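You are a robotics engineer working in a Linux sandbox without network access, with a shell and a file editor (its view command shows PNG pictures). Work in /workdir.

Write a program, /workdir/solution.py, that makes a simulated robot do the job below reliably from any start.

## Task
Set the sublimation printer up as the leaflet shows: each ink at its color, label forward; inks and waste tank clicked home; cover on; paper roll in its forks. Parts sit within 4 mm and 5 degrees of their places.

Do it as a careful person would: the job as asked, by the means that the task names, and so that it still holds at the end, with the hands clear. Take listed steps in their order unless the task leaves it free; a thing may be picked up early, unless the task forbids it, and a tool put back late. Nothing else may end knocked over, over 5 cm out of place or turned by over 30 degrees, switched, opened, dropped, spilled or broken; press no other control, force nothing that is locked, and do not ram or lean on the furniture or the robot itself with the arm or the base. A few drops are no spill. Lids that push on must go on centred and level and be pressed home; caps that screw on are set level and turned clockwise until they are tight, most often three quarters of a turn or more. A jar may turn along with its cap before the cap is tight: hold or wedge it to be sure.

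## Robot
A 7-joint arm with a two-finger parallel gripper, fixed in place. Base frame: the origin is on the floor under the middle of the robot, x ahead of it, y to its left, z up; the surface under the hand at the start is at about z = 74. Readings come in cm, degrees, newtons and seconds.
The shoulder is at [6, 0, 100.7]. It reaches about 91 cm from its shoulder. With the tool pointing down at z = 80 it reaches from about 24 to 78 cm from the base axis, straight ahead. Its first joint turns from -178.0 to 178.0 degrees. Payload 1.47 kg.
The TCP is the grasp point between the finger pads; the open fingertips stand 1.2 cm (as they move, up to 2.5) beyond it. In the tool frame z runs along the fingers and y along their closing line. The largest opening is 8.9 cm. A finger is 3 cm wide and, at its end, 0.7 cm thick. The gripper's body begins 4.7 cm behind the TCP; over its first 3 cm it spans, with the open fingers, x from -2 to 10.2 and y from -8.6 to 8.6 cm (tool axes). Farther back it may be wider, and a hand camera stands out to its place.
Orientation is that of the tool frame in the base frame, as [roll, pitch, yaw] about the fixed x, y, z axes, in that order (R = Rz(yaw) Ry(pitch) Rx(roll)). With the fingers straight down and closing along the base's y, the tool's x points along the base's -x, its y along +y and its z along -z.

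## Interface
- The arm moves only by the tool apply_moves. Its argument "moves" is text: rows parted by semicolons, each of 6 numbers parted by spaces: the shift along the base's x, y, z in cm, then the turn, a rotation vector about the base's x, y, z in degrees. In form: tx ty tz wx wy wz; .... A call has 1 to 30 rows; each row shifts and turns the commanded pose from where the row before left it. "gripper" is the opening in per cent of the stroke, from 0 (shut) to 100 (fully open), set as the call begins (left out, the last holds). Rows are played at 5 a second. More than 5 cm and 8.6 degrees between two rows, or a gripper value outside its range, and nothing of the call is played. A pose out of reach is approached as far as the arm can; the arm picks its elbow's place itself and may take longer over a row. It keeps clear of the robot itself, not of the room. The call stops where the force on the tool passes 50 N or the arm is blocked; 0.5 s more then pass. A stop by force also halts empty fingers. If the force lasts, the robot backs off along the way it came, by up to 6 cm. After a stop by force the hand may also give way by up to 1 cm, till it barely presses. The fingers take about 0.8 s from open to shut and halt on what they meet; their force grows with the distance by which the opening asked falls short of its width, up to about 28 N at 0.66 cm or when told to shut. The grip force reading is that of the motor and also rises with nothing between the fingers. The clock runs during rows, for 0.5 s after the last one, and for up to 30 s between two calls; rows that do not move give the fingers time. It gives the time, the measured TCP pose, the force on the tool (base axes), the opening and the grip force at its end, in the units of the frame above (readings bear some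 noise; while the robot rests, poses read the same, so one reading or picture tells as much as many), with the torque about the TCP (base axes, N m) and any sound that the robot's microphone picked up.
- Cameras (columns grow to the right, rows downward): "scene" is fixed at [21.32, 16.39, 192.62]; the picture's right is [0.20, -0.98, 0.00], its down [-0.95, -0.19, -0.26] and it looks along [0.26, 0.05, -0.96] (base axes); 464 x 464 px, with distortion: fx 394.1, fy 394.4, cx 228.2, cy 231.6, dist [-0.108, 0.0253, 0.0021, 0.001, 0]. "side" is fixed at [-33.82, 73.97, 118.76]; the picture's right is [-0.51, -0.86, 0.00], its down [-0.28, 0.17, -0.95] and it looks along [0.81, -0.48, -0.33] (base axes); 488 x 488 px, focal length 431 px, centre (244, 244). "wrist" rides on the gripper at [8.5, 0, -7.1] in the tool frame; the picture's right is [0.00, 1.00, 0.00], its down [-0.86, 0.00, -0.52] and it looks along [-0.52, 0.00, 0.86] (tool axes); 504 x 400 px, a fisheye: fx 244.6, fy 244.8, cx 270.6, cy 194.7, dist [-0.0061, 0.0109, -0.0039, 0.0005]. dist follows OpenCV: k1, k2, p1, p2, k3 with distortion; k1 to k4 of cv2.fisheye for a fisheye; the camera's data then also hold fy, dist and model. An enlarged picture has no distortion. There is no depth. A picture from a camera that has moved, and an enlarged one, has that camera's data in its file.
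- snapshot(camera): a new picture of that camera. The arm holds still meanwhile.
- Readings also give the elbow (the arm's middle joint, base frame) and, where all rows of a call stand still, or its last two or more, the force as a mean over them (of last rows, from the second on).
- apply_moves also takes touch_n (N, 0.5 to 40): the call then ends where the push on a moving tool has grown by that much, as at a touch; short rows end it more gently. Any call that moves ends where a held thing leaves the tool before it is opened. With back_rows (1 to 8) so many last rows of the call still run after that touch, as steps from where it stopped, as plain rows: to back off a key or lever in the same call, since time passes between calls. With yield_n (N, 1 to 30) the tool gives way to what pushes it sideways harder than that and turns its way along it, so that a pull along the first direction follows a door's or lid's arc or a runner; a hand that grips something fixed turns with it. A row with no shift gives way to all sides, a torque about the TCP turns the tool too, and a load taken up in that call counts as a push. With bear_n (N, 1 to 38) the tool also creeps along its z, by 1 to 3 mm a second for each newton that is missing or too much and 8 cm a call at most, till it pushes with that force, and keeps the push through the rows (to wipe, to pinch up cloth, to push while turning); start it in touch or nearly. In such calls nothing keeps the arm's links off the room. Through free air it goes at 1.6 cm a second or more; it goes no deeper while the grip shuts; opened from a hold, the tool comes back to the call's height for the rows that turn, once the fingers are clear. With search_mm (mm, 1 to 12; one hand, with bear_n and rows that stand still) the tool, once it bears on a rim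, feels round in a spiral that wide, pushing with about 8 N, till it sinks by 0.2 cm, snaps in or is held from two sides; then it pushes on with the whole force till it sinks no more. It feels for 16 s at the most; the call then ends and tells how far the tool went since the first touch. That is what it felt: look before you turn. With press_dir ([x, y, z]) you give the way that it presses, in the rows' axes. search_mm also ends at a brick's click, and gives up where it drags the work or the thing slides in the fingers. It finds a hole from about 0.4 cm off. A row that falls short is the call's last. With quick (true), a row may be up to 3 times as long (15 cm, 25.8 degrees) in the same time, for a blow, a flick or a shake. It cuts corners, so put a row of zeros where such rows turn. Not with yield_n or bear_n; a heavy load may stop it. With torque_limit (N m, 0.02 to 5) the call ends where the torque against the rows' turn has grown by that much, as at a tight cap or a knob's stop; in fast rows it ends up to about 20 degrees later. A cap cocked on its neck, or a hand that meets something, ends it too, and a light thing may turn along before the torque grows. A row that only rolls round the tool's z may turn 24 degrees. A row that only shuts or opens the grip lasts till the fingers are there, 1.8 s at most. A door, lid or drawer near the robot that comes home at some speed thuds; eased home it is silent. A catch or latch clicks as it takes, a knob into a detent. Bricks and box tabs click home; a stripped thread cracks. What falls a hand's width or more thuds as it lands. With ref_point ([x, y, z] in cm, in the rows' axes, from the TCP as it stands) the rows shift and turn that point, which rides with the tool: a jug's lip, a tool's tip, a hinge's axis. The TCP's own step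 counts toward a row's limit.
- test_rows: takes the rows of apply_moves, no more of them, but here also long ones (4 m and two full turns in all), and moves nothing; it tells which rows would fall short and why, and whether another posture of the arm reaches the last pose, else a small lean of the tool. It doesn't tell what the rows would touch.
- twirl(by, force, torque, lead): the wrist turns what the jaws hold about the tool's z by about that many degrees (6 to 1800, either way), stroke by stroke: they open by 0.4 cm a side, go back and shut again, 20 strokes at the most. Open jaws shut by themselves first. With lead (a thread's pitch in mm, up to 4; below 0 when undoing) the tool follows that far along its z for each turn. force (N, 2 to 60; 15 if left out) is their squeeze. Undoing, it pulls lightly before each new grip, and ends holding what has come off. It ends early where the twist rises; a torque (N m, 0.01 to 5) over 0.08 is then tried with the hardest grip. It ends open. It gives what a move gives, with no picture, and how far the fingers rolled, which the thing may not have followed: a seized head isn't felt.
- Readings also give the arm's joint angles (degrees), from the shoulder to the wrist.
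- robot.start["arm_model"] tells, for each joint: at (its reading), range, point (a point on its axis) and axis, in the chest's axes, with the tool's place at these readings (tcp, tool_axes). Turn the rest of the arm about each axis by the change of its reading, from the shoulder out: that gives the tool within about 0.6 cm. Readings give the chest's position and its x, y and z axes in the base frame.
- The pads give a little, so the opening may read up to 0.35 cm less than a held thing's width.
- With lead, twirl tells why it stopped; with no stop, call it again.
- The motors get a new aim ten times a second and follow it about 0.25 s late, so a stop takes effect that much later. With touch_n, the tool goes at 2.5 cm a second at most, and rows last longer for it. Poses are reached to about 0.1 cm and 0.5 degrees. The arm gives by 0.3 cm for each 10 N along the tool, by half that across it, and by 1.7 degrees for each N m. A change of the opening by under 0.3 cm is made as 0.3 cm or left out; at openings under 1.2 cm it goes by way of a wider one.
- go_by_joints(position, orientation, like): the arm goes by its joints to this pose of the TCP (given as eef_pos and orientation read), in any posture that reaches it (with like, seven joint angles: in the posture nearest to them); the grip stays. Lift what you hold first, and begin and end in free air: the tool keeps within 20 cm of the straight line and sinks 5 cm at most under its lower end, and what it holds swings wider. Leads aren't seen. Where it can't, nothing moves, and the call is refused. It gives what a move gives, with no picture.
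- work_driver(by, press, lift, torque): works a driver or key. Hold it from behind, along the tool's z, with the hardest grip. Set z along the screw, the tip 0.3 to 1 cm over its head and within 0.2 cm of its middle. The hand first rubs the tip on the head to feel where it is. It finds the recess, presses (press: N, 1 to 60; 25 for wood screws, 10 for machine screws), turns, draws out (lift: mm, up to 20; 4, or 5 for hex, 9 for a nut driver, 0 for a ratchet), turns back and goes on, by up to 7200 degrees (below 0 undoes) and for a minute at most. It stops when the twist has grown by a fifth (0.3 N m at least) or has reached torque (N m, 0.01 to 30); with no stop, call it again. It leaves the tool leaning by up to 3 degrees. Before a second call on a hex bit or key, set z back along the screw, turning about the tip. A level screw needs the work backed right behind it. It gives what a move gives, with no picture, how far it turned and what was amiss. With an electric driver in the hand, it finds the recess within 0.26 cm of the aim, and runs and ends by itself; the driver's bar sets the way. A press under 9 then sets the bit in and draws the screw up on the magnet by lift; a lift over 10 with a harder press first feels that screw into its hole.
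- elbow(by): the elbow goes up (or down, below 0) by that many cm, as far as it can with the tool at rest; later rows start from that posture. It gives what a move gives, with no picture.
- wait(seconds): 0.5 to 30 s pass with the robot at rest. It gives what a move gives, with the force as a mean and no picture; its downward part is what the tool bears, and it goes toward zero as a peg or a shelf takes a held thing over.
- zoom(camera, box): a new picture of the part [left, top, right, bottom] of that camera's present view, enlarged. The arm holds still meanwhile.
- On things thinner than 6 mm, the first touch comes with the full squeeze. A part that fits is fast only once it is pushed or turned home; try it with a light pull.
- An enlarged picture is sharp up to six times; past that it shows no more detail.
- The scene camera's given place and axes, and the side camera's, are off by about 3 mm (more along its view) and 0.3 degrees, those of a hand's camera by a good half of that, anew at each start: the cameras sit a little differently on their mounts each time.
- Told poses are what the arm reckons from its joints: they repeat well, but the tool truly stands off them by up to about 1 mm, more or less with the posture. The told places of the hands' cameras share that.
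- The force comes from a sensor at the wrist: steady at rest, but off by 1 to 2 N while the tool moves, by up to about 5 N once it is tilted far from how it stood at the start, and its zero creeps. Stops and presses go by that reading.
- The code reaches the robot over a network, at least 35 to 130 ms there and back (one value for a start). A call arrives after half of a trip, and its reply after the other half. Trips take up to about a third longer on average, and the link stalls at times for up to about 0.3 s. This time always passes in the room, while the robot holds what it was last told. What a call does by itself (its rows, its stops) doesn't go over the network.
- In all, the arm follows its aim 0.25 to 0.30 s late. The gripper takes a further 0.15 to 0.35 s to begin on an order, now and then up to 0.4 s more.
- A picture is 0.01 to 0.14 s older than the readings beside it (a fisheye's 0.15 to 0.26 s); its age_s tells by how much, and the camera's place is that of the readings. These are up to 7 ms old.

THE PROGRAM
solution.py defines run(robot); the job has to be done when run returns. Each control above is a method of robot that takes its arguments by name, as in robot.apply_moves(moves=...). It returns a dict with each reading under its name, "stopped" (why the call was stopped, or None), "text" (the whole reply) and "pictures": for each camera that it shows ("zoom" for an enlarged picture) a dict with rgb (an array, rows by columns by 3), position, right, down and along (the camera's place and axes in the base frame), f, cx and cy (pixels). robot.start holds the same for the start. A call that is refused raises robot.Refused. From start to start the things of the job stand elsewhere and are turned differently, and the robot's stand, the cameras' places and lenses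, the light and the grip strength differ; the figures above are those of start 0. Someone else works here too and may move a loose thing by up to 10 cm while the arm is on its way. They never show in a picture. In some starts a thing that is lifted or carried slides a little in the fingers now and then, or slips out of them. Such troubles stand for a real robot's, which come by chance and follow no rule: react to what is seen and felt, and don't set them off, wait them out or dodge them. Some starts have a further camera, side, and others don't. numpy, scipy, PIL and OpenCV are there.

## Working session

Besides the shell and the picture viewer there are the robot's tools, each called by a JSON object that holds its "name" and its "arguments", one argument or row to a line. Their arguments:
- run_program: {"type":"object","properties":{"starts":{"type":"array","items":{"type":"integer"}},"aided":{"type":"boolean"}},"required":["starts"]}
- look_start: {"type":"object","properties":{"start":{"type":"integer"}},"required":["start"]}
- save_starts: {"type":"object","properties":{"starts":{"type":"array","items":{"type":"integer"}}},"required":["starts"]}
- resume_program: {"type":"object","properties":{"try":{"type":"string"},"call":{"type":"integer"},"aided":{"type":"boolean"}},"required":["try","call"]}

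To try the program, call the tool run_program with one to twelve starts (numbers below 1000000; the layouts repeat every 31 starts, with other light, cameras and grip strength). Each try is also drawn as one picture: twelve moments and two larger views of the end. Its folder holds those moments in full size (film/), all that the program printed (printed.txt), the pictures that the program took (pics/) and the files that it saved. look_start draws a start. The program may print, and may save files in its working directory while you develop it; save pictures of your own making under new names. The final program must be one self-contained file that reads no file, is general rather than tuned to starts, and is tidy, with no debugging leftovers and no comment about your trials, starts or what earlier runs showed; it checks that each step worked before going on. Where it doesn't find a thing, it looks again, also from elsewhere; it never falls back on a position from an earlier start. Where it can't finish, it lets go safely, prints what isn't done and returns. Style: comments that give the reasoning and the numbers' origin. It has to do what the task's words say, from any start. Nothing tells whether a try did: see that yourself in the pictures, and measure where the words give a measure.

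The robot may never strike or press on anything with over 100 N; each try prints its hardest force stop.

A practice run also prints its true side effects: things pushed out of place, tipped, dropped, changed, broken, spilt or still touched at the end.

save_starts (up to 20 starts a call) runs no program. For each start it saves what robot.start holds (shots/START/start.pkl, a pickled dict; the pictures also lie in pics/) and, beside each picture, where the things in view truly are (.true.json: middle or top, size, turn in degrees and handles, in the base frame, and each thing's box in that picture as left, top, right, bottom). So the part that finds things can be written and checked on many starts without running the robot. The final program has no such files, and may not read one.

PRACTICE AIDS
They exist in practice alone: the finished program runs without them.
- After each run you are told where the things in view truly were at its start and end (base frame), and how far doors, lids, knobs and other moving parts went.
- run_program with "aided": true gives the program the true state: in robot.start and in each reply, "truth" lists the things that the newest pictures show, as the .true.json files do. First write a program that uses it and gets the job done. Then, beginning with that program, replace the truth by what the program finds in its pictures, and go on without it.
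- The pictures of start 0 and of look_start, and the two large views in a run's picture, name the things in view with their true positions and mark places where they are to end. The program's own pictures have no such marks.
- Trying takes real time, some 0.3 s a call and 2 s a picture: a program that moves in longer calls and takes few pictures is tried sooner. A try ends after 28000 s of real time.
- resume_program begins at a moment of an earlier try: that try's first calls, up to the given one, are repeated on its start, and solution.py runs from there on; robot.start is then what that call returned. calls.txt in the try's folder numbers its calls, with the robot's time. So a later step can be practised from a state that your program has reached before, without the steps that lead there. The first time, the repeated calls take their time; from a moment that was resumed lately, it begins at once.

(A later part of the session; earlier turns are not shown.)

```bash
cd /workdir; cat src/60_* src/70_*
```

```text
# ----------------------------------------------------------------------------
# Moving the robot and taking pictures.
# ----------------------------------------------------------------------------


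class Trouble(Exception):
    """A step didn't work; the part is looked for again and the step repeated."""


class NoWay(Trouble):
    """A move wasn't begun."""


STILL = "0 0 0 0 0 0"
DRAWN_IN = (-24, 0, 105, 0, 100)  # joints 2 to 6: the hand hangs 33 cm from the shoulder, 44 over the bench

# The robot's own stand: its plate, the arm's foot and the pole of the overhead camera.
STAND = [Box((-17, 17), (-16, 22), (0, 74.5)), Box((-1, 13), (-7, 7), (74, 96)), Box((-15, -7), (13, 21), (74, 220))]


class Driver:
    """The robot's controls, with paths checked against a list of obstacles."""

    def __init__(self, robot):
        self.robot, self.reading = robot, robot.start
        self.arm = Arm(robot.start)
        self.cameras = robot.start["pictures"]
        self.mount = inverse(self.tool) @ camera_pose(self.cameras["wrist"])
        self.mount_error = np.eye(4)  # in the tool's frame
        self.scene_error = np.eye(4)  # in the base frame
        self.load = None  # points on what is held, in the tool's frame

    @property
    def tool(self):
        return tool_pose(self.reading)

    @property
    def joints(self):
        return np.array(self.reading["joint angles"], float)

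    @property
    def opening(self):
        return max(self.reading["width"], 0.0)

    def call(self, control, touching=False, **arguments):
        """Run a control that moves. Gives whether it ended at a touch; any other stop is trouble."""
        try:
            self.reading = getattr(self.robot, control)(**arguments)
        except self.robot.Refused as refusal:
            raise NoWay(f"refused: {refusal}") from None
        stopped = self.reading["stopped"]
        if stopped and not (touching and "force on the tool changed" in stopped):
            raise Trouble(stopped)
        return bool(stopped)

    def rows(self, change, step=4.0, settle=0, **options):
        """Change the commanded pose along a straight line, by up to step cm a row."""
        count = int(np.clip(np.ceil(max(length(change[:3]) / step, length(change[3:]) / 7)), 1, 30 - settle))
        row = " ".join(f"{value:.4f}" for value in change / count)
        return self.call("apply_moves", "touch_n" in options, moves=";".join([row] * count + [STILL] * settle), **options)

    def glide(self, goal, **options):
        return self.rows(difference(self.tool, goal), **options)

    def settle_at(self, goal):
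        """Go straight to a pose and take out what is left of the arm's lag."""
        self.glide(goal, settle=2)
        rest = difference(self.tool, goal)
        if length(rest[:3]) > 0.05 or length(rest[3:]) > 0.3:
            self.rows(0.8 * rest, settle=2)

    def set_opening(self, width):
        self.call("apply_moves", moves=STILL, gripper=float(np.clip(100 * width / FULL_OPENING, 0, 100)))

    def clearance(self, q, obstacles, opening, load, with_hand=True):
        """The smallest gap, for each posture, of arm, hand and load to the obstacles and to the robot."""
        if not len(q):
            return np.zeros(0)
        tools, points, _ = self.arm.forward(q)
        links = self.arm.links(points)
        least = np.minimum(gaps(links, Arm.LINK_RADII, obstacles + STAND[2:]),
                           gaps(links[:, 4:], Arm.LINK_RADII[4:], STAND[:2]))
        centres, radii = hand_balls(opening)
        sets = [(apply(tools, centres), radii, 3)] + ([] if load is None else [(apply(tools, load), 0.0, 6)])
        for moved, sizes, count in sets:
            others = np.concatenate([points[:, 1:2], links[:, :count]], axis=1)  # links that it could fold onto
            apart = length(moved[:, ::3, None] - others[:, None]).min(axis=1) - np.r_[9, Arm.LINK_RADII[:count]]
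            least = np.minimum(least, np.minimum(apart.min(axis=1), gaps(moved, sizes, STAND + obstacles * with_hand)))
        return least

    def route(self, goal, obstacles):
        """Postures from here to a goal posture: the lowest clear path along the straight line, or None.

        Low and straight keeps what is carried over the bench, should it slip.
        """
        start = self.joints
        t = np.linspace(0, 1, int(np.ceil(np.abs(goal - start).max() / 50)) + 1)[:, None]
        plain = start + t * (goal - start)
        tools = self.arm.forward(plain)[0]
        tools[:, :3, 3] = tools[0, :3, 3] + t * (tools[-1, :3, 3] - tools[0, :3, 3])
        inward = unit((self.arm.shoulder - tools[:, :3, 3]) * [1, 1, 0])
        needed = min(2.0, self.clearance(np.array([start, goal]), obstacles, self.opening, self.load).min() - 0.2)

        def detours():
            for rise, pull in ((0, 0), (4, 0), (8, 0), (13, 0), (8, 8), (19, 0), (16, 12), (26, 10), (26, 22)):
                raised = tools.copy()
                raised[:, :3, 3] += rise * Z + pull * inward
                via = self.arm.reach(raised, plain, 12, False)[0]
                yield via if rise else via[1:-1]
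            for share in (0, 0.3, 0.6, 1):  # the last resort is to go by the joints alone, with the arm drawn in
                via = plain.copy()
                via[:, 1:4] += share * (DRAWN_IN[:3] - via[:, 1:4])
                yield via if share else via[1:-1]

        for via in detours():
            path = np.vstack([start, via, goal])
            steps = np.abs(np.diff(path, axis=0)).max(axis=1)
            between = np.vstack([np.linspace(a, b, int(s / 3) + 2) for a, b, s in zip(path, path[1:], steps)])
            if steps.max() < 85 and self.clearance(between, obstacles, self.opening, self.load).min() >= needed:
                return path[1:]
        return None

    def travel(self, goal, obstacles):
        """Go to a posture through free air."""
        if np.abs(goal - self.joints).max() < 1:
            return
        path = self.route(goal, obstacles)
        if path is None:
            raise NoWay("no clear path")
        for q, tool in zip(path, self.arm.forward(path)[0]):
            angles = Rotation.from_matrix(tool[:3, :3]).as_euler("xyz", degrees=True)
            self.call("go_by_joints", position=tool[:3, 3].tolist(), orientation=angles.tolist(), like=q.tolist())

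    def travel_to_any(self, goals, obstacles):
        """Go to the first of some postures to which there is a way; gives its index."""
        for index, goal in enumerate(goals[:10]):
            try:
                self.travel(goal, obstacles)
                return index
            except NoWay:
                continue
        raise NoWay("the arm finds no way there")

    def effort(self, q, since=None):
        """The cost of a posture, with that of getting there."""
        return self.arm.strain(q) + np.abs(q - (self.joints if since is None else since)).sum(axis=-1) / 900

    def go_to_any(self, tools, costs, obstacles):
        """Go to the cheapest of some tool poses that can be reached with room to spare; gives its index."""
        index, q = self.arm.postures(tools)
        order = np.argsort(np.asarray(costs)[index] + self.effort(q))[:150]
        order = order[self.clearance(q[order], obstacles, self.opening, self.load) > 2.0]
        return index[order[self.travel_to_any(q[order], obstacles)]]

    def arm_boxes(self):
        """Boxes round the arm and the hand as they stand, for what they hide from the overhead camera."""
        tools, points, _ = self.arm.forward(self.joints)
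        balls = zip(self.arm.links(points)[0], 0.85 * Arm.LINK_RADII)
        return ([Box(*[(-r, r)] * 3, shift(centre)) for centre, r in balls]
                + [box.at(tools[0], 0.3) for box in hand_boxes(self.opening)] + [Box((-4, 4), (-4, 4), (-28, -15), tools[0])])

    def zoom(self, camera, points=None):
        """An enlarged picture that takes in the points, or else the whole view."""
        given = self.cameras[camera]
        size = np.array(given["rgb"].shape[1::-1], float)
        low, high = np.zeros(2), size
        if points is not None:
            wrist = camera == "wrist"
            eye = self.tool @ self.mount if wrist else self.scene_error @ camera_pose(given)
            local = apply(inverse(eye), points)
            off = np.arctan2(length(local[:, :2]), local[:, 2])
            # The hand's lens is a fisheye; beyond 55 degrees its enlarged picture is too coarse to use.
            radius = np.minimum(off, 0.96) if wrist else np.tan(np.minimum(off, 1.2))
            pixels = unit(local[:, :2]) * radius[:, None] * given["f"] + [given["cx"], given["cy"]]
            middle = (pixels.min(axis=0) + pixels.max(axis=0)) / 2
            half = np.clip(np.ptp(pixels, axis=0).max() / 2 + 3, size.max() / 12, size.min() / 2)
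            middle = np.clip(middle, half, size - half)
            low, high = middle - half, middle + half
        if camera == "wrist":
            self.call("wait", seconds=0.5)  # its picture lags the arm by a quarter of a second
        picture = self.robot.zoom(camera=camera, box=[float(v) for v in (*low, *high)])["pictures"]["zoom"]
        if camera != "wrist":
            return View(picture, self.scene_error @ camera_pose(picture), self.arm_boxes())
        tool = self.tool
        view = View(picture, tool @ self.mount_error @ inverse(tool) @ camera_pose(picture),
                    [box.at(tool, 0.15) for box in hand_boxes(self.opening)])
        view.tool = tool
        return view


# ----------------------------------------------------------------------------
# Choosing how to take a thing and how to set it down.
# ----------------------------------------------------------------------------

SPARE_OPENING = 1.6  # on the way down the fingers stand this much wider than what they take
RELEASE_OPENING = 0.8
STEEPEST = 68.0  # leaning more, the wrist would scrape the bench
STAGES = ((3.5, -4.5), (0, 6))  # the printer's top is free between bay and well, and between the forks


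def lean(tools):
    """By how many degrees the tool leans from pointing straight down."""
    return np.degrees(np.arccos(np.clip(-tools[..., 2, 2], -1, 1)))


@functools.cache
def all_grasps(kind):
    """Every way to hold a thing: the tool's pose in the thing's frame, the width, a cost, and a
    family number that is shared by grasps which differ only in where the pads sit."""
    found, family = [], 0
    for box, axis, base_cost in kind.grips:
        width = 2 * box.half[axis]
        u, v = np.delete(np.eye(3), axis, axis=0)
        pad = grid(np.linspace(-1.3, 1.3, 7), [0], fingertip(width) - np.linspace(0.15, 2.85, 10))  # 9 cm2
        offsets = np.array([shift(offset) for offset in grid(np.arange(-3.5, 3.6, 0.5), [0], np.arange(-5, 2.1, 0.25))])
        others = [other for other in kind.boxes if other.distance(box.frame[:3, 3]) > 0]
        centres, radii = hand_balls(width)
        palm = centres[:, 2] < -4
        for sign, angle in itertools.product((1, -1), np.radians(np.arange(0, 360, 15))):
            tools = box.frame @ pose(axes_from(np.cos(angle) * u + np.sin(angle) * v, sign * np.eye(3)[axis])) @ offsets
            points = apply(tools, pad)
            touching = box.distance(points) <= 0
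            area = 9 * touching.mean(axis=1)
            contact = (points * touching[..., None]).sum(axis=1) / np.maximum(touching.sum(axis=1), 1)[:, None]
            # Much pad on the thing, near its centre of mass, keeps it from turning in the fingers.
            cost = base_cost + 2.5 / np.maximum(area, 0.1) + 0.12 * length(contact - kind.middle)
            good = area >= 2.2
            if kind is ROLL:  # the pads must reach well past its widest line
                good &= points[..., 2].min(axis=1) < -0.7
                others = []
            good[good] = hand_gaps(tools[good], [width], others, 0.3) >= 0.3
            good[good] = gaps(apply(tools[good], centres[palm]), radii[palm], kind.boxes) >= 0.8
            family += 1
            found += [(tool, width, c, family) for tool, c in zip(tools[good], cost[good])]
    return tuple(map(np.array, zip(*found)))


class Planner:
    """Finds grasps and postures. A goal is a pose for the thing, with the heights above it at which
    it may be let go, the height at which it starts to meet something, and a cost."""

    def __init__(self, driver):
        self.driver = driver

    def transfer(self, part, printer, obstacles):
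        """Plans to take a part home, or else to the printer's top, turned so that the next grasp can."""
        kind, homes = part.kind, home_goals(part, printer)
        homing = self.usable(kind, homes, obstacles)
        plans = self.pickings(kind, homing, part.pose, homes, obstacles)
        if kind is ROLL or (plans and plans[0].cost < 4.4):  # two grasps cost that much at least
            return plans
        for rest in kind.rests:
            stages = []
            for (x, y), yaw in itertools.product(STAGES, range(0, kind.period(rest), 30)):
                where = printer @ shift(x, y, DECK) @ turn(Z, yaw) @ shift(-apply(rest, kind.middle) * [1, 1, 0]) @ rest
                if gaps(apply(shift(0, 0, 0.7) @ where, kind.surface)[None], 0.0, obstacles)[0] > 0.65:
                    onward = self.pickings(kind, homing, where, homes, obstacles)
                    stages.append(make_goal(where, cost=0.5 + onward[0].cost if onward else 9.0))
            plans += self.pickings(kind, all_grasps(kind), part.pose, sorted(stages, key=lambda goal: goal.cost)[:10], obstacles)
            if any(plan.goal.cost < 9.0 for plan in plans):
                break
        return sorted(plans, key=lambda plan: plan.cost)

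    def unseen(self, kind, grasp, width):
        """0 if the hand's camera sees two of the held thing's landmarks, up to 1 if it sees none."""
        camera = grasp @ self.driver.mount
        points, normals = np.split(kind.landmarks, 2, axis=1)
        local = apply(inverse(camera), points)
        seen = np.abs(local[:, :2]).max(axis=1) < 0.97 * local[:, 2]  # the picture ends 45 degrees out
        seen &= (normals * unit(camera[:3, 3] - points)).sum(axis=1) > 0.3
        for body in kind.shape.solids + [box.at(grasp) for box in hand_boxes(width)]:
            seen &= ~body.hides(camera[:3, 3], points)
        return max(0.0, 1 - seen.sum() / 2)

    def stations(self, tools, widths, loads, obstacles, least_rises):
        """For each tool pose, the postures straight above it from which it can be reached, as lists
        of (posture, strain at the pose itself). They are high enough to travel from."""
        arm = self.driver.arm
        found = [[] for _ in tools]
        index, q = arm.postures(tools)
        if not len(q):
            return found
        raised = tools.copy()
        for k in np.unique(index):
            options = np.array([shift(0, 0, least_rises[k] + extra) @ tools[k] for extra in (0, 2, 4, 7, 10)])
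            room = np.minimum(hand_gaps(options, [widths[k]], obstacles, 2.3), gaps(apply(options, loads[k]), 0.0, obstacles))
            raised[k] = options[np.argmax(np.minimum(room, 2.3))]
        above, good = arm.reach(raised[index], q, 12, False)
        good &= np.abs(above - q).max(axis=1) < 40
        for posture in (q, above):
            good[good] = self.driver.clearance(posture[good], obstacles, 5.0, None, with_hand=False) > 1.0
        for k, posture, strain in zip(index[good], above[good], arm.strain(q[good])):
            found[k].append((posture, strain))
        return found

    def endings(self, kind, grasps, goals, obstacles, start=None):
        """The ways to bring a thing held by one of the grasps to one of the goals, a few for each family."""
        tools, widths, costs, families = grasps
        ways = []
        for goal in goals:
            left = np.flatnonzero(lean(goal.pose @ tools) < STEEPEST)
            for number, drop in enumerate(goal.drops):
                ends = shift(0, 0, drop) @ goal.pose @ tools[left]
                room = np.zeros(len(left))
                for width in np.unique(widths[left]):
                    same = widths[left] == width
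                    room[same] = hand_gaps(ends[same], [width, width + RELEASE_OPENING], obstacles, goal.margin)
                cost = costs[left] + goal.cost + 0.4 * number + (lean(ends) / 60) ** 2 + 0.08 / np.clip(room, 0.1, 1)
                cost[room < goal.margin] = np.inf
                for family in np.unique(families[left][np.isfinite(cost)]):
                    k = np.where(families[left] == family, cost, np.inf).argmin()
                    ways.append(SimpleNamespace(index=left[k], grasp=tools[left[k]], width=widths[left[k]], goal=goal,
                                                drop=drop, end=ends[k], cost=cost[k]))
        return sorted(ways, key=lambda way: way.cost)

    def finish(self, kind, ways, obstacles):
        """Those of the ways that the arm can end, each with its postures above the goal."""
        loads = [apply(inverse(way.grasp), kind.surface) for way in ways]
        rises = [way.goal.entry - way.drop + 2.5 for way in ways]
        ends = np.array([way.end for way in ways]).reshape(-1, 4, 4)
        for way, postures in zip(ways, self.stations(ends, [way.width for way in ways], loads, obstacles, rises)):
            way.postures = postures
        return [way for way in ways if way.postures]

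    def placings(self, kind, grasp, width, goals, obstacles):
        """Plans to set down what is held, the best first."""
        held = (grasp[None], np.array([width]), np.zeros(1), np.zeros(1))
        plans = [SimpleNamespace(**{**vars(way), "above": q, "cost": way.cost + strain + self.driver.effort(q)})
                 for way in self.finish(kind, self.endings(kind, held, goals, obstacles), obstacles)
                 for q, strain in way.postures]
        return sorted(plans, key=lambda plan: plan.cost)

    def usable(self, kind, goals, obstacles):
        """The grasps with which the hand has room at one of the goals."""
        tools, widths, *_ = grasps = all_grasps(kind)
        good = np.zeros(len(tools), bool)
        for goal, width in itertools.product(goals, np.unique(widths)):
            ends = shift(0, 0, max(goal.drops)) @ goal.pose @ tools
            left = ~good & (widths == width) & (lean(ends) < STEEPEST)
            good[left] = hand_gaps(ends[left], [width + RELEASE_OPENING], obstacles, goal.margin) >= goal.margin
        return tuple(values[good] for values in grasps)

    def pickings(self, kind, grasps, where, goals, obstacles):
        """Plans to take a thing from where it is so that it can be set down at a goal, the best first."""
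        tools, widths, costs, families = grasps
        rows = []
        for number, spin in enumerate(kind.spins):
            starts = where @ spin @ tools
            for width in np.unique(widths):
                left = np.flatnonzero((widths == width) & (lean(starts) < STEEPEST))
                # 0.25 cm over the bench covers the errors of sight and arm; sideways more is worth having.
                room = hand_gaps(starts[left], [width, width + SPARE_OPENING], obstacles, 0.25)
                left, room = left[room >= 0.25], room[room >= 0.25]
                cost = costs[left] + (lean(starts[left]) / 60) ** 2 + 0.04 / np.minimum(room, 1)
                rows.append((tools[left], widths[left], cost, families[left] + 1000 * number, starts[left]))
        if not sum(len(row[0]) for row in rows):
            return []
        tools, widths, costs, families, starts = map(np.concatenate, zip(*rows))
        # The best few of each family that the arm reaches are enough to go on with.
        order = np.argsort(costs)
        members = [order[families[order] == family][:max(3, 60 // len(goals))] for family in np.unique(families)]
        index, q = self.driver.arm.postures(starts[[few[0] for few in members]])
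        index = index[self.driver.clearance(q, obstacles, 5.0, None, with_hand=False) > 1.0]
        keep = np.array([k for number in np.unique(index) for k in members[number]], int)
        tools, widths, costs, families, starts = (values[keep] for values in (tools, widths, costs, families, starts))
        ways = self.finish(kind, self.endings(kind, (tools, widths, costs, families), goals, obstacles)[:150], obstacles)
        used = sorted({way.index for way in ways})
        loads = [apply(inverse(tools[k]), kind.surface) for k in used]
        hovers = dict(zip(used, self.stations(starts[used], widths[used] + SPARE_OPENING, loads, obstacles, [7.0] * len(used))))
        unseen = {k: self.unseen(kind, tools[k], widths[k]) for k in used}
        plans = []
        for way in ways:
            for (hover, first), (above, last) in itertools.product(hovers[way.index], way.postures):
                cost = way.cost + 2 * unseen[way.index] + first + last + self.driver.effort(hover) + self.driver.effort(above, hover)
                plans.append(SimpleNamespace(**{**vars(way), "start": starts[way.index], "hover": hover, "above": above, "cost": cost}))
        return sorted(plans, key=lambda plan: plan.cost)


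def make_goal(where, entry=0.0, drops=(0.0,), margin=0.2, cost=0.0):
    return SimpleNamespace(pose=where, entry=entry, drops=drops, margin=margin, cost=cost)


def home_goals(part, printer):
    """The part's home in each of the turns that look the same; an ink has only one, for its label."""
    flips = (0,) if part.kind is INK else (0, 180)
    return [make_goal(printer @ part.home @ turn(Z, flip) @ spin, part.entry, part.drops, 0.45)
            for flip in flips for spin in part.kind.spins]
```

```bash
cd /workdir; cat src/80_*
```

```text
# ----------------------------------------------------------------------------
# Knowing where things are.
# ----------------------------------------------------------------------------

FOUND = 0.45  # a match scores 0.6 to 0.9 on the thing itself
LEVEL = (0.5, 0.5, 0.05, 0.3, 0.3, 5)  # how a thing that stands on a known surface may differ from a guess
LOOSE = (0.5, 0.5, 0.6, 4, 4, 5)  # and one whose support isn't known
DOME = np.array([Z] + [apply(turn(Z, a) @ turn(Y, t), Z) for t in (20, 36, 52) for a in range(0, 360, 30)])


def spread_out(where, reach, step, yaws, centre):
    """Batches of poses near a pose: shifted on a level grid, and one batch for each turn about the centre."""
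    steps = grid(*[np.arange(-reach, reach + 0.01, step)] * 2, [0])
    return [np.array([shift(centre + s) @ turn(Z, yaw) @ shift(-centre) @ where for s in steps]) for yaw in yaws]


class Scene:
    """The printer and the parts, as last seen."""

    def __init__(self, driver):
        self.driver = driver
        self.printer = None
        self.parts = job_parts()
        self.cradle = Part("cradle", CRADLE, "wood")

    def others(self, but):
        return [thing for thing in self.parts + [self.cradle] if thing is not but and thing.pose is not None]

    def obstacles(self, but=None):
        fixed = [box.at(self.printer) for box in PRINTER_BOXES + KEEP_OUT]
        return fixed + [box for thing in self.others(but) for box in thing.boxes()]

    def airspace(self, but=None):
        """The obstacles for a long move, which also stays above anything that may lie on the bench unseen."""
        return self.obstacles(but) + [Box((-46, 52), (-24, 23), (0, 4.5), self.printer)]

    def blinds(self, but=None):
        """What may hide a thing; shrunk a little, so that what lies on it isn't taken for hidden."""
        things = [thing for thing in self.others(but) if thing.kind is not COVER]
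        return [box.at(self.printer, -0.1) for box in PRINTER_BOXES] + [box for thing in things for box in thing.boxes(-0.2)]

    def park(self):
        """Draw the arm in, high up and to the side where it hides least of the bench from overhead."""
        driver = self.driver
        camera = camera_pose(driver.cameras["scene"])
        if self.printer is None:
            # The tallest thing near the robot is the printer with its forks, 15.6 cm.
            obstacles = [Box((-200, 200), (-200, 200), (0, BENCH_HEIGHT + 19))]
            middle = camera[:3, 3] + camera[:3, 2] * (BENCH_HEIGHT - camera[2, 3]) / camera[2, 2]
            points = middle + grid(np.arange(-40, 41, 8), np.arange(-40, 41, 8), [4])
            points = points[length((points - driver.arm.shoulder)[:, :2]) > 28]
        else:
            obstacles = self.airspace()
            points = apply(self.printer, grid(np.arange(-45, 51, 6), np.arange(-22, 23, 5.5), [2]))
        q = np.array([[a, *DRAWN_IN, np.clip(driver.joints[6], -150, 150)] for a in range(-130, 111, 10)], float)
        tools, joints, _ = driver.arm.forward(q)
        balls = np.concatenate([driver.arm.links(joints), apply(tools, [(0, 0, 0), (0, 0, -12)])], axis=1) - camera[:3, 3]
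        off_ray = length(np.cross(balls[:, :, None], unit(points - camera[:3, 3])))
        cost = 12 * (off_ray < 9).any(axis=1).mean(axis=1) + driver.effort(q)
        room = driver.clearance(q, obstacles, driver.opening, None)
        driver.travel_to_any(q[room > 3][np.argsort(cost[room > 3])], obstacles)

    def look(self, points, distance, prices=0.0, but=None, airspace=None):
        """Take the hand's camera to where it sees the points; prices are those of the dome's directions."""
        blinds, tools, costs = self.blinds(but), [], []
        for way, price in zip(DOME, prices + np.zeros(len(DOME))):
            eye = points.mean(axis=0) + distance * way
            if np.isfinite(price):
                price += 4 * np.any([box.hides(eye, points) for box in blinds], axis=0).mean()
                for spin in range(0, 360, 45):
                    # Aimed 8 degrees low, so that the target shows above the fingers.
                    tools.append(pose(axes_from(-way, X), eye) @ turn(Z, spin) @ turn(X, -8) @ inverse(self.driver.mount))
                    costs.append(price)
        self.driver.go_to_any(np.array(tools), costs, airspace or self.airspace())
        return self.driver.zoom("wrist", points.mean(axis=0) + 1.35 * (points - points.mean(axis=0)))

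    # -- the printer

    def match_printer(self, view, batches, slack):
        def adjust(guess):
            return refit(PRINTER.shape, [view], guess, (1, 1, 0.05, 0.05, 0.05, 3), reaches=slack * np.array([2, 1.3, 0.8, 0.5]))
        return best_match(view, PRINTER.shape, "black", batches, adjust, slack)

    def find_printer(self):
        """Find the printer by its dark ink bay from overhead, or else with the hand's camera; then measure it."""
        driver, self.printer = self.driver, None
        places = grid(np.arange(-30, 100, 0.7), np.arange(-90, 90, 0.7), [BENCH_HEIGHT])
        places = places[np.abs(length((places - driver.arm.shoulder)[:, :2]) - 52) < 30]
        for bearing in (None, 0, 40, -40, 80, -80):
            if bearing is None:
                self.park()
                view = driver.zoom("scene")
            else:
                ceiling = [Box((-200, 200), (-200, 200), (0, BENCH_HEIGHT + 19))]
                driver.travel(np.array([bearing, *DRAWN_IN[:4], 45, 0.0]), ceiling)
                view = driver.zoom("wrist")
            score, found = self.match_printer(view, guesses(view, PRINTER, "black", PRINTER.rests, places), 0.6)
            if score > 0.55:
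                self.printer = found
                return self.measure_printer()
        raise Trouble("the printer isn't to be seen")

    def measure_printer(self):
        """Fit the printer and the hand camera's seat together, from three sides; read the slots' colours."""
        driver = self.driver
        driver.mount_error = np.eye(4)
        views = []
        for x, side in ((-8, (-0.5, -0.3)), (0, (0, -0.6)), (8, (0.5, -0.3))):
            points = apply(self.printer, grid((x - 8, x + 8), (-10, 3), [DECK]))
            prices = 4 * length((DOME @ self.printer[:3, :3])[:, :2] - side)
            view = self.look(points, 26, prices).behind(self.blinds())
            score, found = self.match_printer(view, spread_out(self.printer, 1.5, 0.3, (-1, 0, 1), self.printer[:3, 3]), 0.25)
            if score < FOUND:
                raise Trouble("the printer isn't where it seemed to be")
            self.printer = found
            views.append(view)

        def place(v, view):
            return inverse(view.tool @ nudge(v[:6]) @ inverse(view.tool) @ view.camera) @ self.printer @ nudge(v[6:])

        # The spreads: the camera's seat as the data sheet gives it; the printer stands level.
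        v, _ = fit(PRINTER.shape, views, place, [0.17] * 6 + [0.5, 0.5, 0.3, 0.05, 0.05, 1], (0.5, 0.3, 0.2, 0.12, 0.08))
        driver.mount_error, self.printer = nudge(v[:6]), self.printer @ nudge(v[6:])
        shades = np.zeros((4, 4))
        for view, (slot, x), (ink, colour) in itertools.product(views, enumerate(SLOT_XS), enumerate(INK_COLOURS)):
            label = apply(self.printer, grid(x + np.linspace(-0.8, 0.8, 5), np.linspace(-10.6, -9.4, 5), [DECK]))
            if colour != "black" and view.sees(label).all():  # black gets the slot that is left
                shades[ink, slot] += view.values(view.mark(colour), label).mean()
        slots = max(itertools.permutations(range(4)), key=lambda order: shades[range(4), order].sum())
        if shades[range(4), slots][1:].min() < 0.15:
            raise Trouble("the slots' colours can't be read")
        for part in self.parts:
            if part.kind is INK:
                part.home = shift(SLOT_XS[slots[INK_COLOURS.index(part.colour)]], ROW_Y, RIM - part.entry)
        # From left to right, so that the hand always has empty slots under it.
        self.parts[:4] = sorted(self.parts[:4], key=lambda part: part.home[0, 3])

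    # -- the parts

    def match(self, part, view, batches, spread, earlier=()):
        view = view.behind(self.blinds(part))

        def adjust(guess):
            return refit(part.kind.shape, [view] + [old.behind(self.blinds(part)) for old in earlier], guess, spread)
        return best_match(view, part.kind.shape, part.colour, batches, adjust)

    def confirm(self, part, view, earlier=()):
        """Fit a part near where it is thought to be; gives whether it is there."""
        yaws = (-2, 0, 2) if part.kind.yaw_step < 6 else (-6, 0, 6)
        batches = spread_out(part.pose, 0.75, 0.25, yaws, apply(part.pose, part.kind.middle))
        score, found = self.match(part, view, batches, LOOSE, earlier)
        if part.level:
            level = self.match(part, view, batches, LEVEL, earlier)
            if level[0] > score - 0.12:
                score, found = level
            elif score > FOUND:
                part.level = False
        if score > FOUND:
            part.put(found)
        return score > FOUND

    def places(self):
        """Grids of where a loose thing may rest: on the bench round the printer, on its top, on its ink bay."""
        places = grid(np.arange(-48, 52, 0.35), np.arange(-25, 24, 0.35), [0])
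        under = (np.abs(places[:, :2]) < (18, 11.5)).all(axis=1)
        bay = PRINTER_BOXES[1].distance(places + RIM * Z) < 3
        return [apply(self.printer, level) for level in (places[~under], places[under] + DECK * Z, places[bay] + RIM * Z)]

    def recognise(self, part, views, anyhow):
        """Search views for a part, lying the usual way on the bench, or anyhow and also on the printer."""
        kind, best = part.kind, (FOUND, None)
        rests = kind.rests if anyhow else kind.rests[:1]
        if kind is ROLL:
            rests = rests + [shift(0, 0, 0.9) @ rests[0]]  # on its cradle
        solids = self.blinds(part) + [box for thing in self.others(part) if thing.kind is COVER for box in thing.boxes()]
        solids += [box.at(self.printer, -0.5) for box in KEEP_OUT]
        if kind is CRADLE:  # it may be under the roll
            solids = [box.at(self.printer, -0.5) for box in PRINTER_BOXES + KEEP_OUT]
        for view, places in itertools.product(views, self.places()[:3 if anyhow else 1]):
            places = places[view.behind(self.blinds(part)).sees(places + apply(rests[0], kind.mark)[2] * Z)]
            if not len(places):
                continue
            batches = guesses(view, kind, part.colour, rests, places)
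            # Two things can't be in one place.
            inner = kind.middle + 0.6 * (kind.surface - kind.middle)
            batches = [poses for poses in batches if gaps(apply(poses[len(poses) // 2], inner)[None], 0.0, solids)[0] > 0]
            best = max(best, self.match(part, view, batches, LEVEL), key=lambda pair: pair[0])
        if best[1] is not None:
            part.put(best[1])
            part.level, part.facing_known = kind is not ROLL, False
        return best[1] is not None

    def survey(self):
        """Look over the bench from overhead, in six enlarged pictures, for all loose things."""
        driver = self.driver
        self.park()
        driver.scene_error = np.eye(4)
        view = driver.zoom("scene", apply(self.printer, grid((-20, 20), (-13, 13), [DECK]))).behind(self.blinds())
        score, found = self.match_printer(view, spread_out(self.printer, 1.5, 0.3, [0], self.printer[:3, 3]), 0.3)
        if score < FOUND:
            self.printer = None
            raise Trouble("the printer isn't where it was")
        driver.scene_error = self.printer @ inverse(found)  # the overhead camera is off by up to 1 cm at the bench
        ring = np.array([(21 * np.cos(a), 17 * np.sin(a), 2) for a in np.arange(12) * np.pi / 6])
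        views = [driver.zoom("scene", apply(self.printer, ring + middle)) for middle in grid((-32, 0, 32), (-11, 11), [0])]
        # The black things come last, when the others can no longer be mistaken for them.
        loose = sorted((thing for thing in self.parts + [self.cradle] if not thing.done),
                       key=lambda thing: (thing.colour == "black", thing.kind is INK))
        for thing in loose:
            if thing.pose is not None:
                points = apply(thing.pose, thing.kind.surface)
                view = max(views, key=lambda view: view.behind(self.blinds(thing)).sees(points).mean())
                known = thing.pose
                thing.pose = known if self.confirm(thing, view) else None  # the hand's camera saw it better
        for anyhow, thing in itertools.product((False, True), loose):
            if thing.pose is None and not (anyhow and thing is self.cradle):
                self.recognise(thing, views, anyhow)

    def search(self, part):
        """Find a part that has got lost: from overhead, then with the hand's camera all round the printer."""
        self.survey()
        for x, y in ((-9, 17), (9, 17), (-25, 8), (-25, -10), (25, 8), (25, -10), (-9, -18), (9, -18), (0, 0),
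                     (-38, 10), (-38, -12), (38, 10), (38, -12)):
            if part.pose is not None:
                return
            points = apply(self.printer, grid((x - 9, x + 9), (y - 5, y + 5), [1 if x or y else DECK + 1]))
            try:
                view = self.look(points, 34)
            except Trouble:
                continue
            if not self.recognise(part, [view], False):
                self.recognise(part, [view], True)
        if part.pose is None:
            raise Trouble("it isn't to be seen")

    def read_label(self, part, view):
        """Tell an ink's front from its back by the narrow side in view: the label is white, the case dark."""
        eye = apply(inverse(part.pose), view.eye)
        side = np.sign(eye[1])
        zones = [apply(part.pose, grid(np.linspace(-0.7, 0.7, 7), [2.5 * side], heights))
                 for heights in (np.linspace(2.8, 5.2, 9), np.linspace(0.5, 1.9, 5))]
        zones.append(apply(part.pose, grid([1.1 * np.sign(eye[0])], np.linspace(-2, 2, 5), np.linspace(4.2, 5.2, 3))))
        view = view.behind(self.blinds(part))
        label, foot, flank = (view.values(view.log, zone[view.sees(zone)]).max(axis=1) for zone in zones)
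        case = foot if len(foot) > 15 else flank
        if (abs(eye[1]) - 2.5) / length(eye) < 0.2 or len(label) < 25 or not len(case):
            return
        contrast = np.percentile(label, 80) - np.median(case)
        if not 0.25 < contrast < 0.45:
            part.facing_known = True
            if (contrast > 0.35) != (side < 0):
                part.pose = part.pose @ turn(Z, 180)

    def inspect(self, part):
        """Look at a part from near by, and measure it; gives the view."""
        points = apply(part.pose, part.kind.surface)
        points = points[points[:, 2] > points[:, 2].max() - 3.5]  # the rest may be in the printer
        prices = 2 * np.abs(DOME[:, 2] - 0.85)  # a slant shows heights too
        if part.kind is INK and not part.facing_known:
            sideways = np.abs(DOME @ part.pose[:3, 1])
            prices = np.where(sideways > 0.33, 3 * np.maximum(0.6 - sideways, 0), 6.0)
            points = np.vstack([points, apply(part.pose, grid((-0.5, 0.5), (-2.6, 2.6), np.linspace(3, 5, 6)))])
        view = self.look(points, 21 + np.ptp(part.kind.surface, axis=0).max() / 2.2, prices, part)
        if not self.confirm(part, view):
            part.pose = None
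            raise Trouble("it isn't where it was")
        if part.kind is INK and not part.facing_known:
            self.read_label(part, view)
        return view

    def offset(self, part):
        """How a part differs from its home: shift (printer's axes) and angle, symmetries allowed for."""
        local = inverse(self.printer @ part.home) @ part.pose
        flips = (0,) if part.kind is INK else (0, 180)
        angle = min(length(difference(turn(Z, flip), local)[3:]) for flip in flips)
        return apply(local, part.kind.middle) - part.kind.middle, angle
```

```bash
cd /workdir; cat src/90_*; cat tools/lib.py tools/show.py
```

```text
# ----------------------------------------------------------------------------
# The job.
# ----------------------------------------------------------------------------

TOUCH = 6.0  # N; well over the 1 to 2 N by which the force reading is off in motion


class Job:
    def __init__(self, robot):
        self.driver = Driver(robot)
        self.scene = Scene(self.driver)
        self.planner = Planner(self.driver)
        self.held = None  # the part in the fingers, the tool's pose in its frame, its width, where it lay

    def hold(self, part, grasp, width, origin):
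        self.held = SimpleNamespace(part=part, grasp=grasp, width=width, origin=origin)
        self.driver.load = apply(inverse(grasp), part.kind.surface)

    def let_go(self):
        self.held = self.driver.load = None

    def check_grip(self):
        if abs(self.driver.opening - self.held.width) > 0.45:
            raise Trouble("it isn't in the fingers")

    def rise(self, least=0.0):
        """Go straight up till the hand and its load are clear of everything."""
        driver = self.driver
        obstacles = self.scene.airspace(self.held and self.held.part)
        heights = least + np.arange(0, 13, 2)
        tools = np.array([shift(0, 0, h) @ driver.tool for h in heights])
        room = hand_gaps(tools, [driver.opening], obstacles, 2.2)
        if self.held:
            room = np.minimum(room, gaps(apply(tools, driver.load), 0.0, obstacles))
        best = np.argmax(np.minimum(room, 2.2))
        if heights[best]:
            driver.glide(tools[best], step=1.5)

    def take(self, part, view):
        """Plan, go over the part, look once more, take it and lift it; gives the goal it was taken for."""
        driver, scene = self.driver, self.scene
        plans = self.planner.transfer(part, scene.printer, scene.obstacles(part))
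        if not plans:
            raise Trouble("there is no way to take it")
        driver.set_opening(min(plans[0].width + SPARE_OPENING, FULL_OPENING))
        plan = plans[driver.travel_to_any([plan.hover for plan in plans], scene.airspace())]
        driver.set_opening(min(plan.width + SPARE_OPENING, FULL_OPENING))
        planned = part.pose
        points = apply(planned, part.kind.middle + 1.3 * (part.kind.surface - part.kind.middle))
        if not scene.confirm(part, driver.zoom("wrist", points), [view]):
            raise Trouble("it has been moved")
        start = part.pose @ inverse(planned) @ plan.start
        if hand_gaps(start[None], [plan.width, driver.opening], scene.obstacles(part), 0.0)[0] < 0:
            raise Trouble("it doesn't lie as planned")
        driver.settle_at(shift(0, 0, driver.tool[2, 3] - start[2, 3]) @ start)
        if driver.glide(start, touch_n=TOUCH):
            raise Trouble("the hand met something on its way down")
        driver.settle_at(start)
        driver.set_opening(0)
        self.hold(part, inverse(part.pose) @ start, plan.width, part.pose)
        self.check_grip()
        driver.rows(np.array([0, 0, 1.5, 0, 0, 0]), step=0.5)
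        self.rise(4)
        self.check_grip()
        return plan.goal

    def look_in_hand(self):
        """Measure how the held part sits. The pads fix all but a slide along them and a turn between them."""
        driver, held = self.driver, self.held
        self.check_grip()
        kind, tool = held.part.kind, driver.tool
        where = tool @ inverse(held.grasp)
        view = driver.zoom("wrist", apply(where, kind.middle + 1.3 * (kind.surface - kind.middle)))
        tool = view.tool
        pivot = tool @ shift(0, 0, fingertip(held.width) - 1.0)
        rest = inverse(pivot) @ tool @ inverse(held.grasp)
        slides = [shift(s) for s in grid(np.arange(-1.5, 1.6, 0.25), [0], np.arange(-1.5, 1.6, 0.25))]
        expected = max(view.rate_edges(kind.shape, (pivot @ rest)[None], 0.1)[1].sum(), 30)

        def rate(poses, slack):
            """Each edge point that is met counts for a pose, each that is missed against it, and so does change."""
            met, in_sight = view.rate_edges(kind.shape, poses, slack)
            change = inverse(pivot) @ poses @ inverse(rest)
            return ((met - 0.35) * in_sight.sum() / expected
                    - 0.03 * length(change[:, :3, 3]) - 0.1 * np.abs(np.arcsin(change[:, 0, 2])))

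        rated = []
        for angle in range(-36, 37, 4):
            poses = pivot @ np.array(slides) @ turn(Y, angle) @ rest
            scores = rate(poses, 0.12)
            rated.append((scores.max(), poses[scores.argmax()]))
        tries = [pivot @ rest] + [guess for _, guess in sorted(rated, key=lambda pair: -pair[0])[:5]]
        fits = [refit(kind.shape, [view], guess, (0.3, 0.05, 0.3, 0.5, 3, 0.5), pivot) for guess in tries]
        found, share = max(fits, key=lambda pair: rate(pair[0][None], 0.04)[0])
        if share > 0.4:
            self.hold(held.part, inverse(found) @ tool, held.width, held.origin)

    def carry(self, goals):
        """Bring the held part over one of the goals; gives the plan."""
        held = self.held
        plans = self.planner.placings(held.part.kind, held.grasp, held.width, goals, self.scene.obstacles(held.part))
        if not plans:
            raise Trouble("it can't be set down the way it is held")
        return plans[self.driver.travel_to_any([plan.above for plan in plans], self.scene.airspace(held.part))]

    def set_down(self, goals):
        """Carry the held part to one of the goals, lower it till it bears or is deep enough, and let go."""
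        driver, part = self.driver, self.held.part
        self.look_in_hand()
        plan = self.carry(goals)
        goal = plan.goal

        def tool_at(height):
            return shift(0, 0, height) @ goal.pose @ self.held.grasp

        for _ in range(3):
            self.look_in_hand()
            if hand_gaps(tool_at(plan.drop)[None], [self.held.width], self.scene.obstacles(part), 0.0)[0] < 0:
                raise Trouble("it has turned in the fingers")
            driver.settle_at(tool_at(goal.entry + 1.0))
            # Where it is to rest on something, aim a little lower, so that the touch ends the move.
            driver.glide(tool_at(plan.drop or -0.4), touch_n=TOUCH, step=0.25)
            self.check_grip()
            height = (driver.tool @ inverse(self.held.grasp))[2, 3] - goal.pose[2, 3]
            if height < max(plan.drop + 0.45, goal.entry - 1.0 if plan.drop else 0):
                break
            driver.rows(np.array([0, 0, goal.entry + 2.0 - height, 0, 0, 0]), step=1.0)
        else:
            raise Trouble("it doesn't go in")
        where = shift(0, 0, height if plan.drop else 0) @ goal.pose
        driver.set_opening(self.held.width + RELEASE_OPENING)
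        self.let_go()
        part.put(where)
        part.level = not goal.entry
        self.rise(3)

    def press(self, part):
        """Push a part down with the shut fingertips, in short steps, till its catch clicks."""
        driver, scene = self.driver, self.scene
        top = scene.printer @ part.home @ shift(0, 0, part.kind.top)
        proud = scene.offset(part)[0][2]
        turns = grid(range(0, 360, 30), (0, 10, -10, 20, -20))
        ends = np.array([top @ turn(Z, yaw) @ turn(X, 180 + tilt) @ shift(0, 0, -fingertip(0)) for yaw, tilt in turns])
        good = hand_gaps(ends, [0], scene.obstacles(part), 0.25) >= 0.25
        driver.set_opening(0)
        end = ends[good][driver.go_to_any(shift(0, 0, proud + 3.5) @ ends[good], np.abs(turns[good, 1]) / 15, scene.airspace())]
        driver.settle_at(shift(0, 0, proud + 1.0) @ end)
        unloaded = driver.reading["wrist_force"][2]
        driver.glide(end, touch_n=TOUCH, step=0.3)
        clicked = bool(driver.reading.get("heard"))
        for _ in range(25):
            force = driver.reading["wrist_force"][2] - unloaded
            # Catches take up to 35 N, and the robot stops at 50. A step of 0.1 cm adds 3.3 N at most.
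            if clicked or force > 40:
                break
            driver.rows(np.array([0, 0, -np.clip((43 - force) / 33, 0.1, 0.5), 0, 0, 0]), step=0.25)
            clicked = bool(driver.reading.get("heard"))
        height = driver.tool[2, 3] - end[2, 3]
        part.clicked = clicked or height < 0.15
        part.put(scene.printer @ part.home @ shift(0, 0, 0 if part.clicked else height))
        driver.rows(np.array([0, 0, 3.0, 0, 0, 0]), step=1.0)
        self.rise(1)

    def advance(self, part):
        """Look at a part and do the next thing that it needs."""
        scene = self.scene
        if part.pose is None:
            scene.search(part)
        self.driver.set_opening(FULL_OPENING)
        view = scene.inspect(part)
        if part.kind is INK and not part.facing_known:
            return
        miss, angle = scene.offset(part)
        # The task allows 4 mm and 5 degrees; 1 mm and 1 degree are kept for what the camera may be off.
        if length(miss) < 0.3 and angle < 4 and (part.clicked or not part.clicks):
            part.done = True
        elif part.clicks and length(miss[:2]) < 0.5 and angle < 8 and miss[2] < part.entry - 0.4:
            self.press(part)
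        else:
            part.clicked = False
            goal = self.take(part, view)
            self.set_down(home_goals(part, scene.printer) if goal.entry else [goal])

    def recover(self):
        """After trouble: get clear, and put what is still held back where it lay."""
        driver, held = self.driver, self.held
        driver.call("wait", seconds=0.5)
        if held and abs(driver.opening - held.width) > 0.45:
            held.part.pose = None
            self.let_go()
            driver.set_opening(min(max(driver.opening, held.width) + RELEASE_OPENING, FULL_OPENING))
        if self.scene.printer is not None:
            self.rise()
        if self.held:
            self.set_down([make_goal(held.origin, margin=0.1)])

    def install(self, part):
        """Work on a part till it is seen to be in place."""
        scene, upset = self.scene, False
        for _ in range(16):
            try:
                if upset:
                    self.recover()
                if scene.printer is None:
                    scene.find_printer()
                if upset:
                    scene.survey()
                upset = False
                self.advance(part)
                if part.done:
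                    return
            except Trouble as trouble:
                print(f"{part.name}: {trouble}")
                upset = True

    def work(self):
        scene = self.scene
        scene.find_printer()
        scene.survey()
        for part in scene.parts:
            self.install(part)
            if not part.done:
                break
        scene.park()
        missing = [part.name for part in scene.parts if not part.done]
        print("Not done: " + ", ".join(missing) if missing else "The printer is set up.")


def run(robot):
    Job(robot).work()
import glob, json, pickle, time, sys, os
for _f in sorted(glob.glob('/workdir/src/[1-9]*.py')):
    exec(compile(open(_f).read(), _f, 'exec'))
def load_pic(path):
    j=json.load(open(path[:-4]+'.json')); j=j.get('camera',j)
    j['rgb']=cv2.imread(path)[...,::-1].copy(); return j
def truth(s):
    th={}
    for f in glob.glob(f'/workdir/shots/{s%31}/pics/*.true.json'):
        for t in json.load(open(f))['things']: th[t['name']]=t
    return th
def true_printer(s):
    t=truth(s).get('sublimation printer',dict(centre=[0,0],yaw=0)); return shift(*t['centre'][:2],74)@turn(Z,t['yaw'])
def save(f,im): cv2.imwrite(f,np.clip(im,0,255).astype(np.uint8)[...,::-1])
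def mont(ims,n):
    h=max(i.shape[0] for i in ims); w=max(i.shape[1] for i in ims)
    M=np.zeros((h*((len(ims)+n-1)//n),w*n,3),np.uint8)
    for k,i in enumerate(ims): M[(k//n)*h:(k//n)*h+i.shape[0],(k%n)*w:(k%n)*w+i.shape[1]]=i if i.ndim==3 else i[...,None]
    return M
def draw(view,items,im=None,text=''):
    im=np.clip(view.rgb,0,255).astype(np.uint8).copy() if im is None else im
    for shape,P,col in items:
        pts,_=shape.seen_from(apply(inverse(P),view.eye)); pts=apply(P,pts); pts=pts[view.sees(pts)]
        for u in view.pixels(apply(inverse(view.camera),pts)): cv2.circle(im,(int((u[0]-.5)*8),int((u[1]-.5)*8)),8,col,-1,cv2.LINE_AA,3)
    if text: cv2.putText(im,text,(4,16),0,.5,(255,255,0),1,cv2.LINE_AA)
    return im
PRINTERS={2:(53.6,-23.93,-90),12:(47.34,27.14,-45)}
NAMES={'black ink':'black ink cartridge','cyan ink':'cyan ink cartridge','magenta ink':'magenta ink cartridge','yellow ink':'yellow ink cartridge','cover':'ink bay cover','waste tank':'waste ink tank','paper roll':'transfer paper roll','cradle':'roll cradle'}
def true_pose(name,t):
    c=np.array(t['centre'])
    if 'ink'==name[-3:]: return shift(c)@turn(Z,t['yaw'])@turn(Y,-90)@shift(0,0,-3.5)
    if name=='paper roll': return shift(c)@turn(Z,t['yaw'])
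    if name=='cradle': return shift(c[0],c[1],74)@turn(Z,t['yaw']+90)
    return shift(c[0],c[1],74)@turn(Z,t['yaw'])
class FakeRobot:
    class Refused(Exception): pass
    def __init__(s,n): s.start=pickle.load(open(f'/workdir/shots/{n}/start.pkl','rb'))
def printer_of(s):
    s%=31
    if s in PRINTERS: x,y,a=PRINTERS[s]; return shift(x,y,74)@turn(Z,a)
    return true_printer(s) if 'sublimation printer' in truth(s) else None
"""show.py run [view numbers...] -> /tmp/a.png"""
exec(open('/workdir/tools/lib.py').read())
def mkbox(h,f): return Box(*[(-a,a) for a in h],f)
def load_view(r):
    return View(dict(f=r['f'],cx=r['cx'],cy=r['cy'],rgb=cv2.imdecode(r['jpg'],1)),r['camera'],[mkbox(*b) for b in r['blinds']])
def views_of(run): return pickle.load(open(glob.glob(f'/workdir/runs/{run}*/views.pkl')[0] if not os.path.exists(f'/workdir/runs/{run}/views.pkl') else f'/workdir/runs/{run}/views.pkl','rb'))
if __name__=='__main__' and len(sys.argv)>1 and 'show' in sys.argv[0]:
    V=views_of(sys.argv[1]); ns=[]
    for a in sys.argv[2:]: ns+=list(range(int(a.split('-')[0]),min(len(V),int(a.split('-')[-1])+1)))
    ns=ns or range(len(V)); ims=[]
    size=504 if len(ns)<=6 else 400 if len(ns)<=16 else 260 if len(ns)<=42 else 200
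    for n in ns:
        r=V[n]; v=load_view(r); best={}
        for k,name,sc,P in r['marks']:
            if sc>best.get(name,(0.25,))[0]: best[name]=(sc,k,P)
        im=(255*(cv2.imdecode(r['jpg'],1)/255.)**0.75).astype(np.uint8)
        im=draw(v,[(globals()[k].shape,P,(0,255,0) if sc>.45 else (255,0,0)) for sc,k,P in best.values()],im)
        im=cv2.resize(im,(size,size),interpolation=cv2.INTER_AREA)
        cv2.putText(im,f"{n} "+' '.join(f"{a[:3]}{b[0]:.2f}" for a,b in best.items()),(2,13),0,.42,(255,255,0),1,cv2.LINE_AA); ims.append(im)
    save('/tmp/a.png',mont(ims,min(len(ims),1850//size)))
```

```bash
cd /workdir; cat solution.py | head -60; cat runs/014_start1/printed.txt | head -40; cat /tmp/t3.py; cat /tmp/t7.py
```

```text
import numpy as np
def run(robot):
    def mv(m,**k):
        r=robot.apply_moves(moves=m,**k); print(m[:34].ljust(34),r['time'],np.round(np.array(r['eef_pos'])-p0,2),np.round(r['orientation'],1),r['wrist_force'],r.get('heard') or '',(r['stopped'] or '')[:30]); return r
    p0=np.array(robot.start['eef_pos']); p0[2]=91.02
    r=robot.start
    for i in range(14):
        F=np.array(r['wrist_force'])
        if r.get('heard') or F[2]>40: break
        d=np.r_[0.03*F[:2],-0.4]/2
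        r=mv(';'.join(['%.3f %.3f %.3f 0 0 0'%tuple(d)]*2))
    mv('0 0 1 0 0 0')
0.000 0.000 -0.200 0 0 0;0.000 0.0 98.4 [-0.01  0.02  2.2 ] [-1.799e+02  1.000e-01 -1.510e+01] [-0.5, -0.3, 4.7]  
-0.007 -0.004 -0.200 0 0 0;-0.007  99.4 [0.   0.02 1.71] [-1.799e+02  1.000e-01 -1.500e+01] [-0.4, 0.1, 4.8]  
-0.006 0.002 -0.200 0 0 0;-0.006 0 100.4 [0.   0.04 1.66] [-1.798e+02  1.000e-01 -1.510e+01] [-1.9, -1.8, 9.9]  
-0.028 -0.027 -0.200 0 0 0;-0.028  101.4 [0.   0.02 1.54] [-179.7    0.   -15. ] [-2.2, -1.2, 14.2]  
-0.033 -0.018 -0.200 0 0 0;-0.033  102.4 [0.   0.02 1.47] [-179.6    0.   -14.9] [-4.3, -3.4, 20.4]  
-0.065 -0.051 -0.200 0 0 0;-0.065  103.4 [-0.09 -0.1   0.75] [-179.6   -0.2  -15.1] [-1.3, -1.0, 14.5]  
-0.019 -0.015 -0.200 0 0 0;-0.019  104.4 [-0.12 -0.11  0.46] [-179.5   -0.3  -15.1] [0.3, -0.8, 14.9]  
0.004 -0.012 -0.200 0 0 0;0.004 -0 105.4 [-0.1  -0.12 -0.01] [-179.6   -0.2  -15.1] [-0.9, -1.0, 15.2] snap 
0 0 1 0 0 0                        106.4 [-0.38 -0.33  0.09] [180.    0.2 -15.1] [-0.2, 0.2, 0.2]  
exec(open('/workdir/tools/lib.py').read())
for s in map(int,sys.argv[1:]):
    th=truth(s); P=printer_of(s)
    if P is None: continue
    d=Driver(FakeRobot(s)); pl=Planner(d)
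    parts=job_parts(); cr=Part('cradle',CRADLE,'wood')
    for i in range(4): parts[i].home=shift(SLOT_XS[i],ROW_Y,7.6)
    for p in parts+[cr]: p.pose=true_pose(p.name,th[NAMES[p.name]]) if NAMES[p.name] in th else None
    out=[]
    for p in parts:
        obs=[b.at(P) for b in PRINTER_BOXES+KEEP_OUT]+[b for o in parts+[cr] if o is not p for b in o.boxes()]
        t=time.time(); txt=p.name[:3]
        for k in range(3):
            plans=pl.transfer(p,P,obs)
            if not plans: txt+=' NONE'; break
            a=plans[0]; txt+=f" [{a.cost-a.goal.cost:.1f} w{a.width:.1f} {lean(a.start):.0f}/{lean(a.end):.0f}{' d%.1f'%a.drop if a.goal.drops[0]!=a.drop else ''}{' U' if pl.unseen(p.kind,a.grasp,a.width) else ''}]"
            p.pose=a.goal.pose
            if a.goal.entry: break
        out.append(txt+f" {time.time()-t:.0f}s")
        p.pose=P@p.home
    print(s,' '.join(out),flush=True)
exec(open('/workdir/tools/show.py').read())
np.set_printoptions(precision=2,suppress=True,linewidth=200)
V=views_of('013_start1')
Pr=shift(54.63,20.79,73.99)@turn(Z,-45.05)
views={n:load_view(r).behind([b.at(Pr,-.1) for b in PRINTER_BOXES]) for n,r in enumerate(V) if length(r['camera'][:3,3]-[50,20,80])<70 and r['marks'] and r['marks'][-1][0]=='INK' and (n<56 or n>64) and n<85}
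for rnd,cap,ch,top in ((.12,5.6,.25,7),(.12,5.6,.3,7),(.2,5.6,.3,7),(.2,5.65,.3,7),(.2,5.7,.3,7),(.28,5.65,.3,7),(.2,5.65,.35,7)):
    sh=Shape([block(1.1,2.5,0,cap,chamfer=ch),block(1.1,2.5,cap,top,rounding=rnd,buried=True)],INK.shape.marked,INK.shape.plain,spacing=.3)
    seated=[];lying=[];hand=[];res=[]
    for n,v in views.items():
        r=V[n]; k,name,sc,P=r['marks'][-1]
        if name=='held':
            if n in (13,14,32,33,50,51,77,78):
                P0=r['before'] if n in (13,32,50,77) else r['tool']@inverse(V[n-1]['tool'])@V[n-1]['before']
                F,s=refit(sh,[v],P0,(0.3,0.05,0.3,0.5,3,0.5),r['tool']); T=inverse(r['tool']); hand.append(difference(T@P0,T@F)[[0,2,4]])
            continue
        F,s=refit(sh,[v],P,LOOSE); L=inverse(Pr)@F
        if abs(L[2,3]-7.5)<.5 and len(seated)<5: seated.append(apply(L,[0,0,7])[2]-14.6)
        if abs(L[2,2])<.2: lying.append((apply(L,[0,0,3.5])[2]-1.1+1)%10.7-1)
        Lc=inverse(v.camera)@F; pts,found,nor,w=v.trace(sh,Lc,.08); res.append(np.minimum(np.abs(((v.pixels(apply(Lc,pts))-found)*nor).sum(1)*w),2).mean())
    hand=np.array(hand)
    print(rnd,cap,ch,'seated',np.array(seated),'lying',np.mean(lying).round(2),np.std(lying).round(2),'hand foot',hand.mean(0),hand.std(0),'res %.3f'%np.mean(res))
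```

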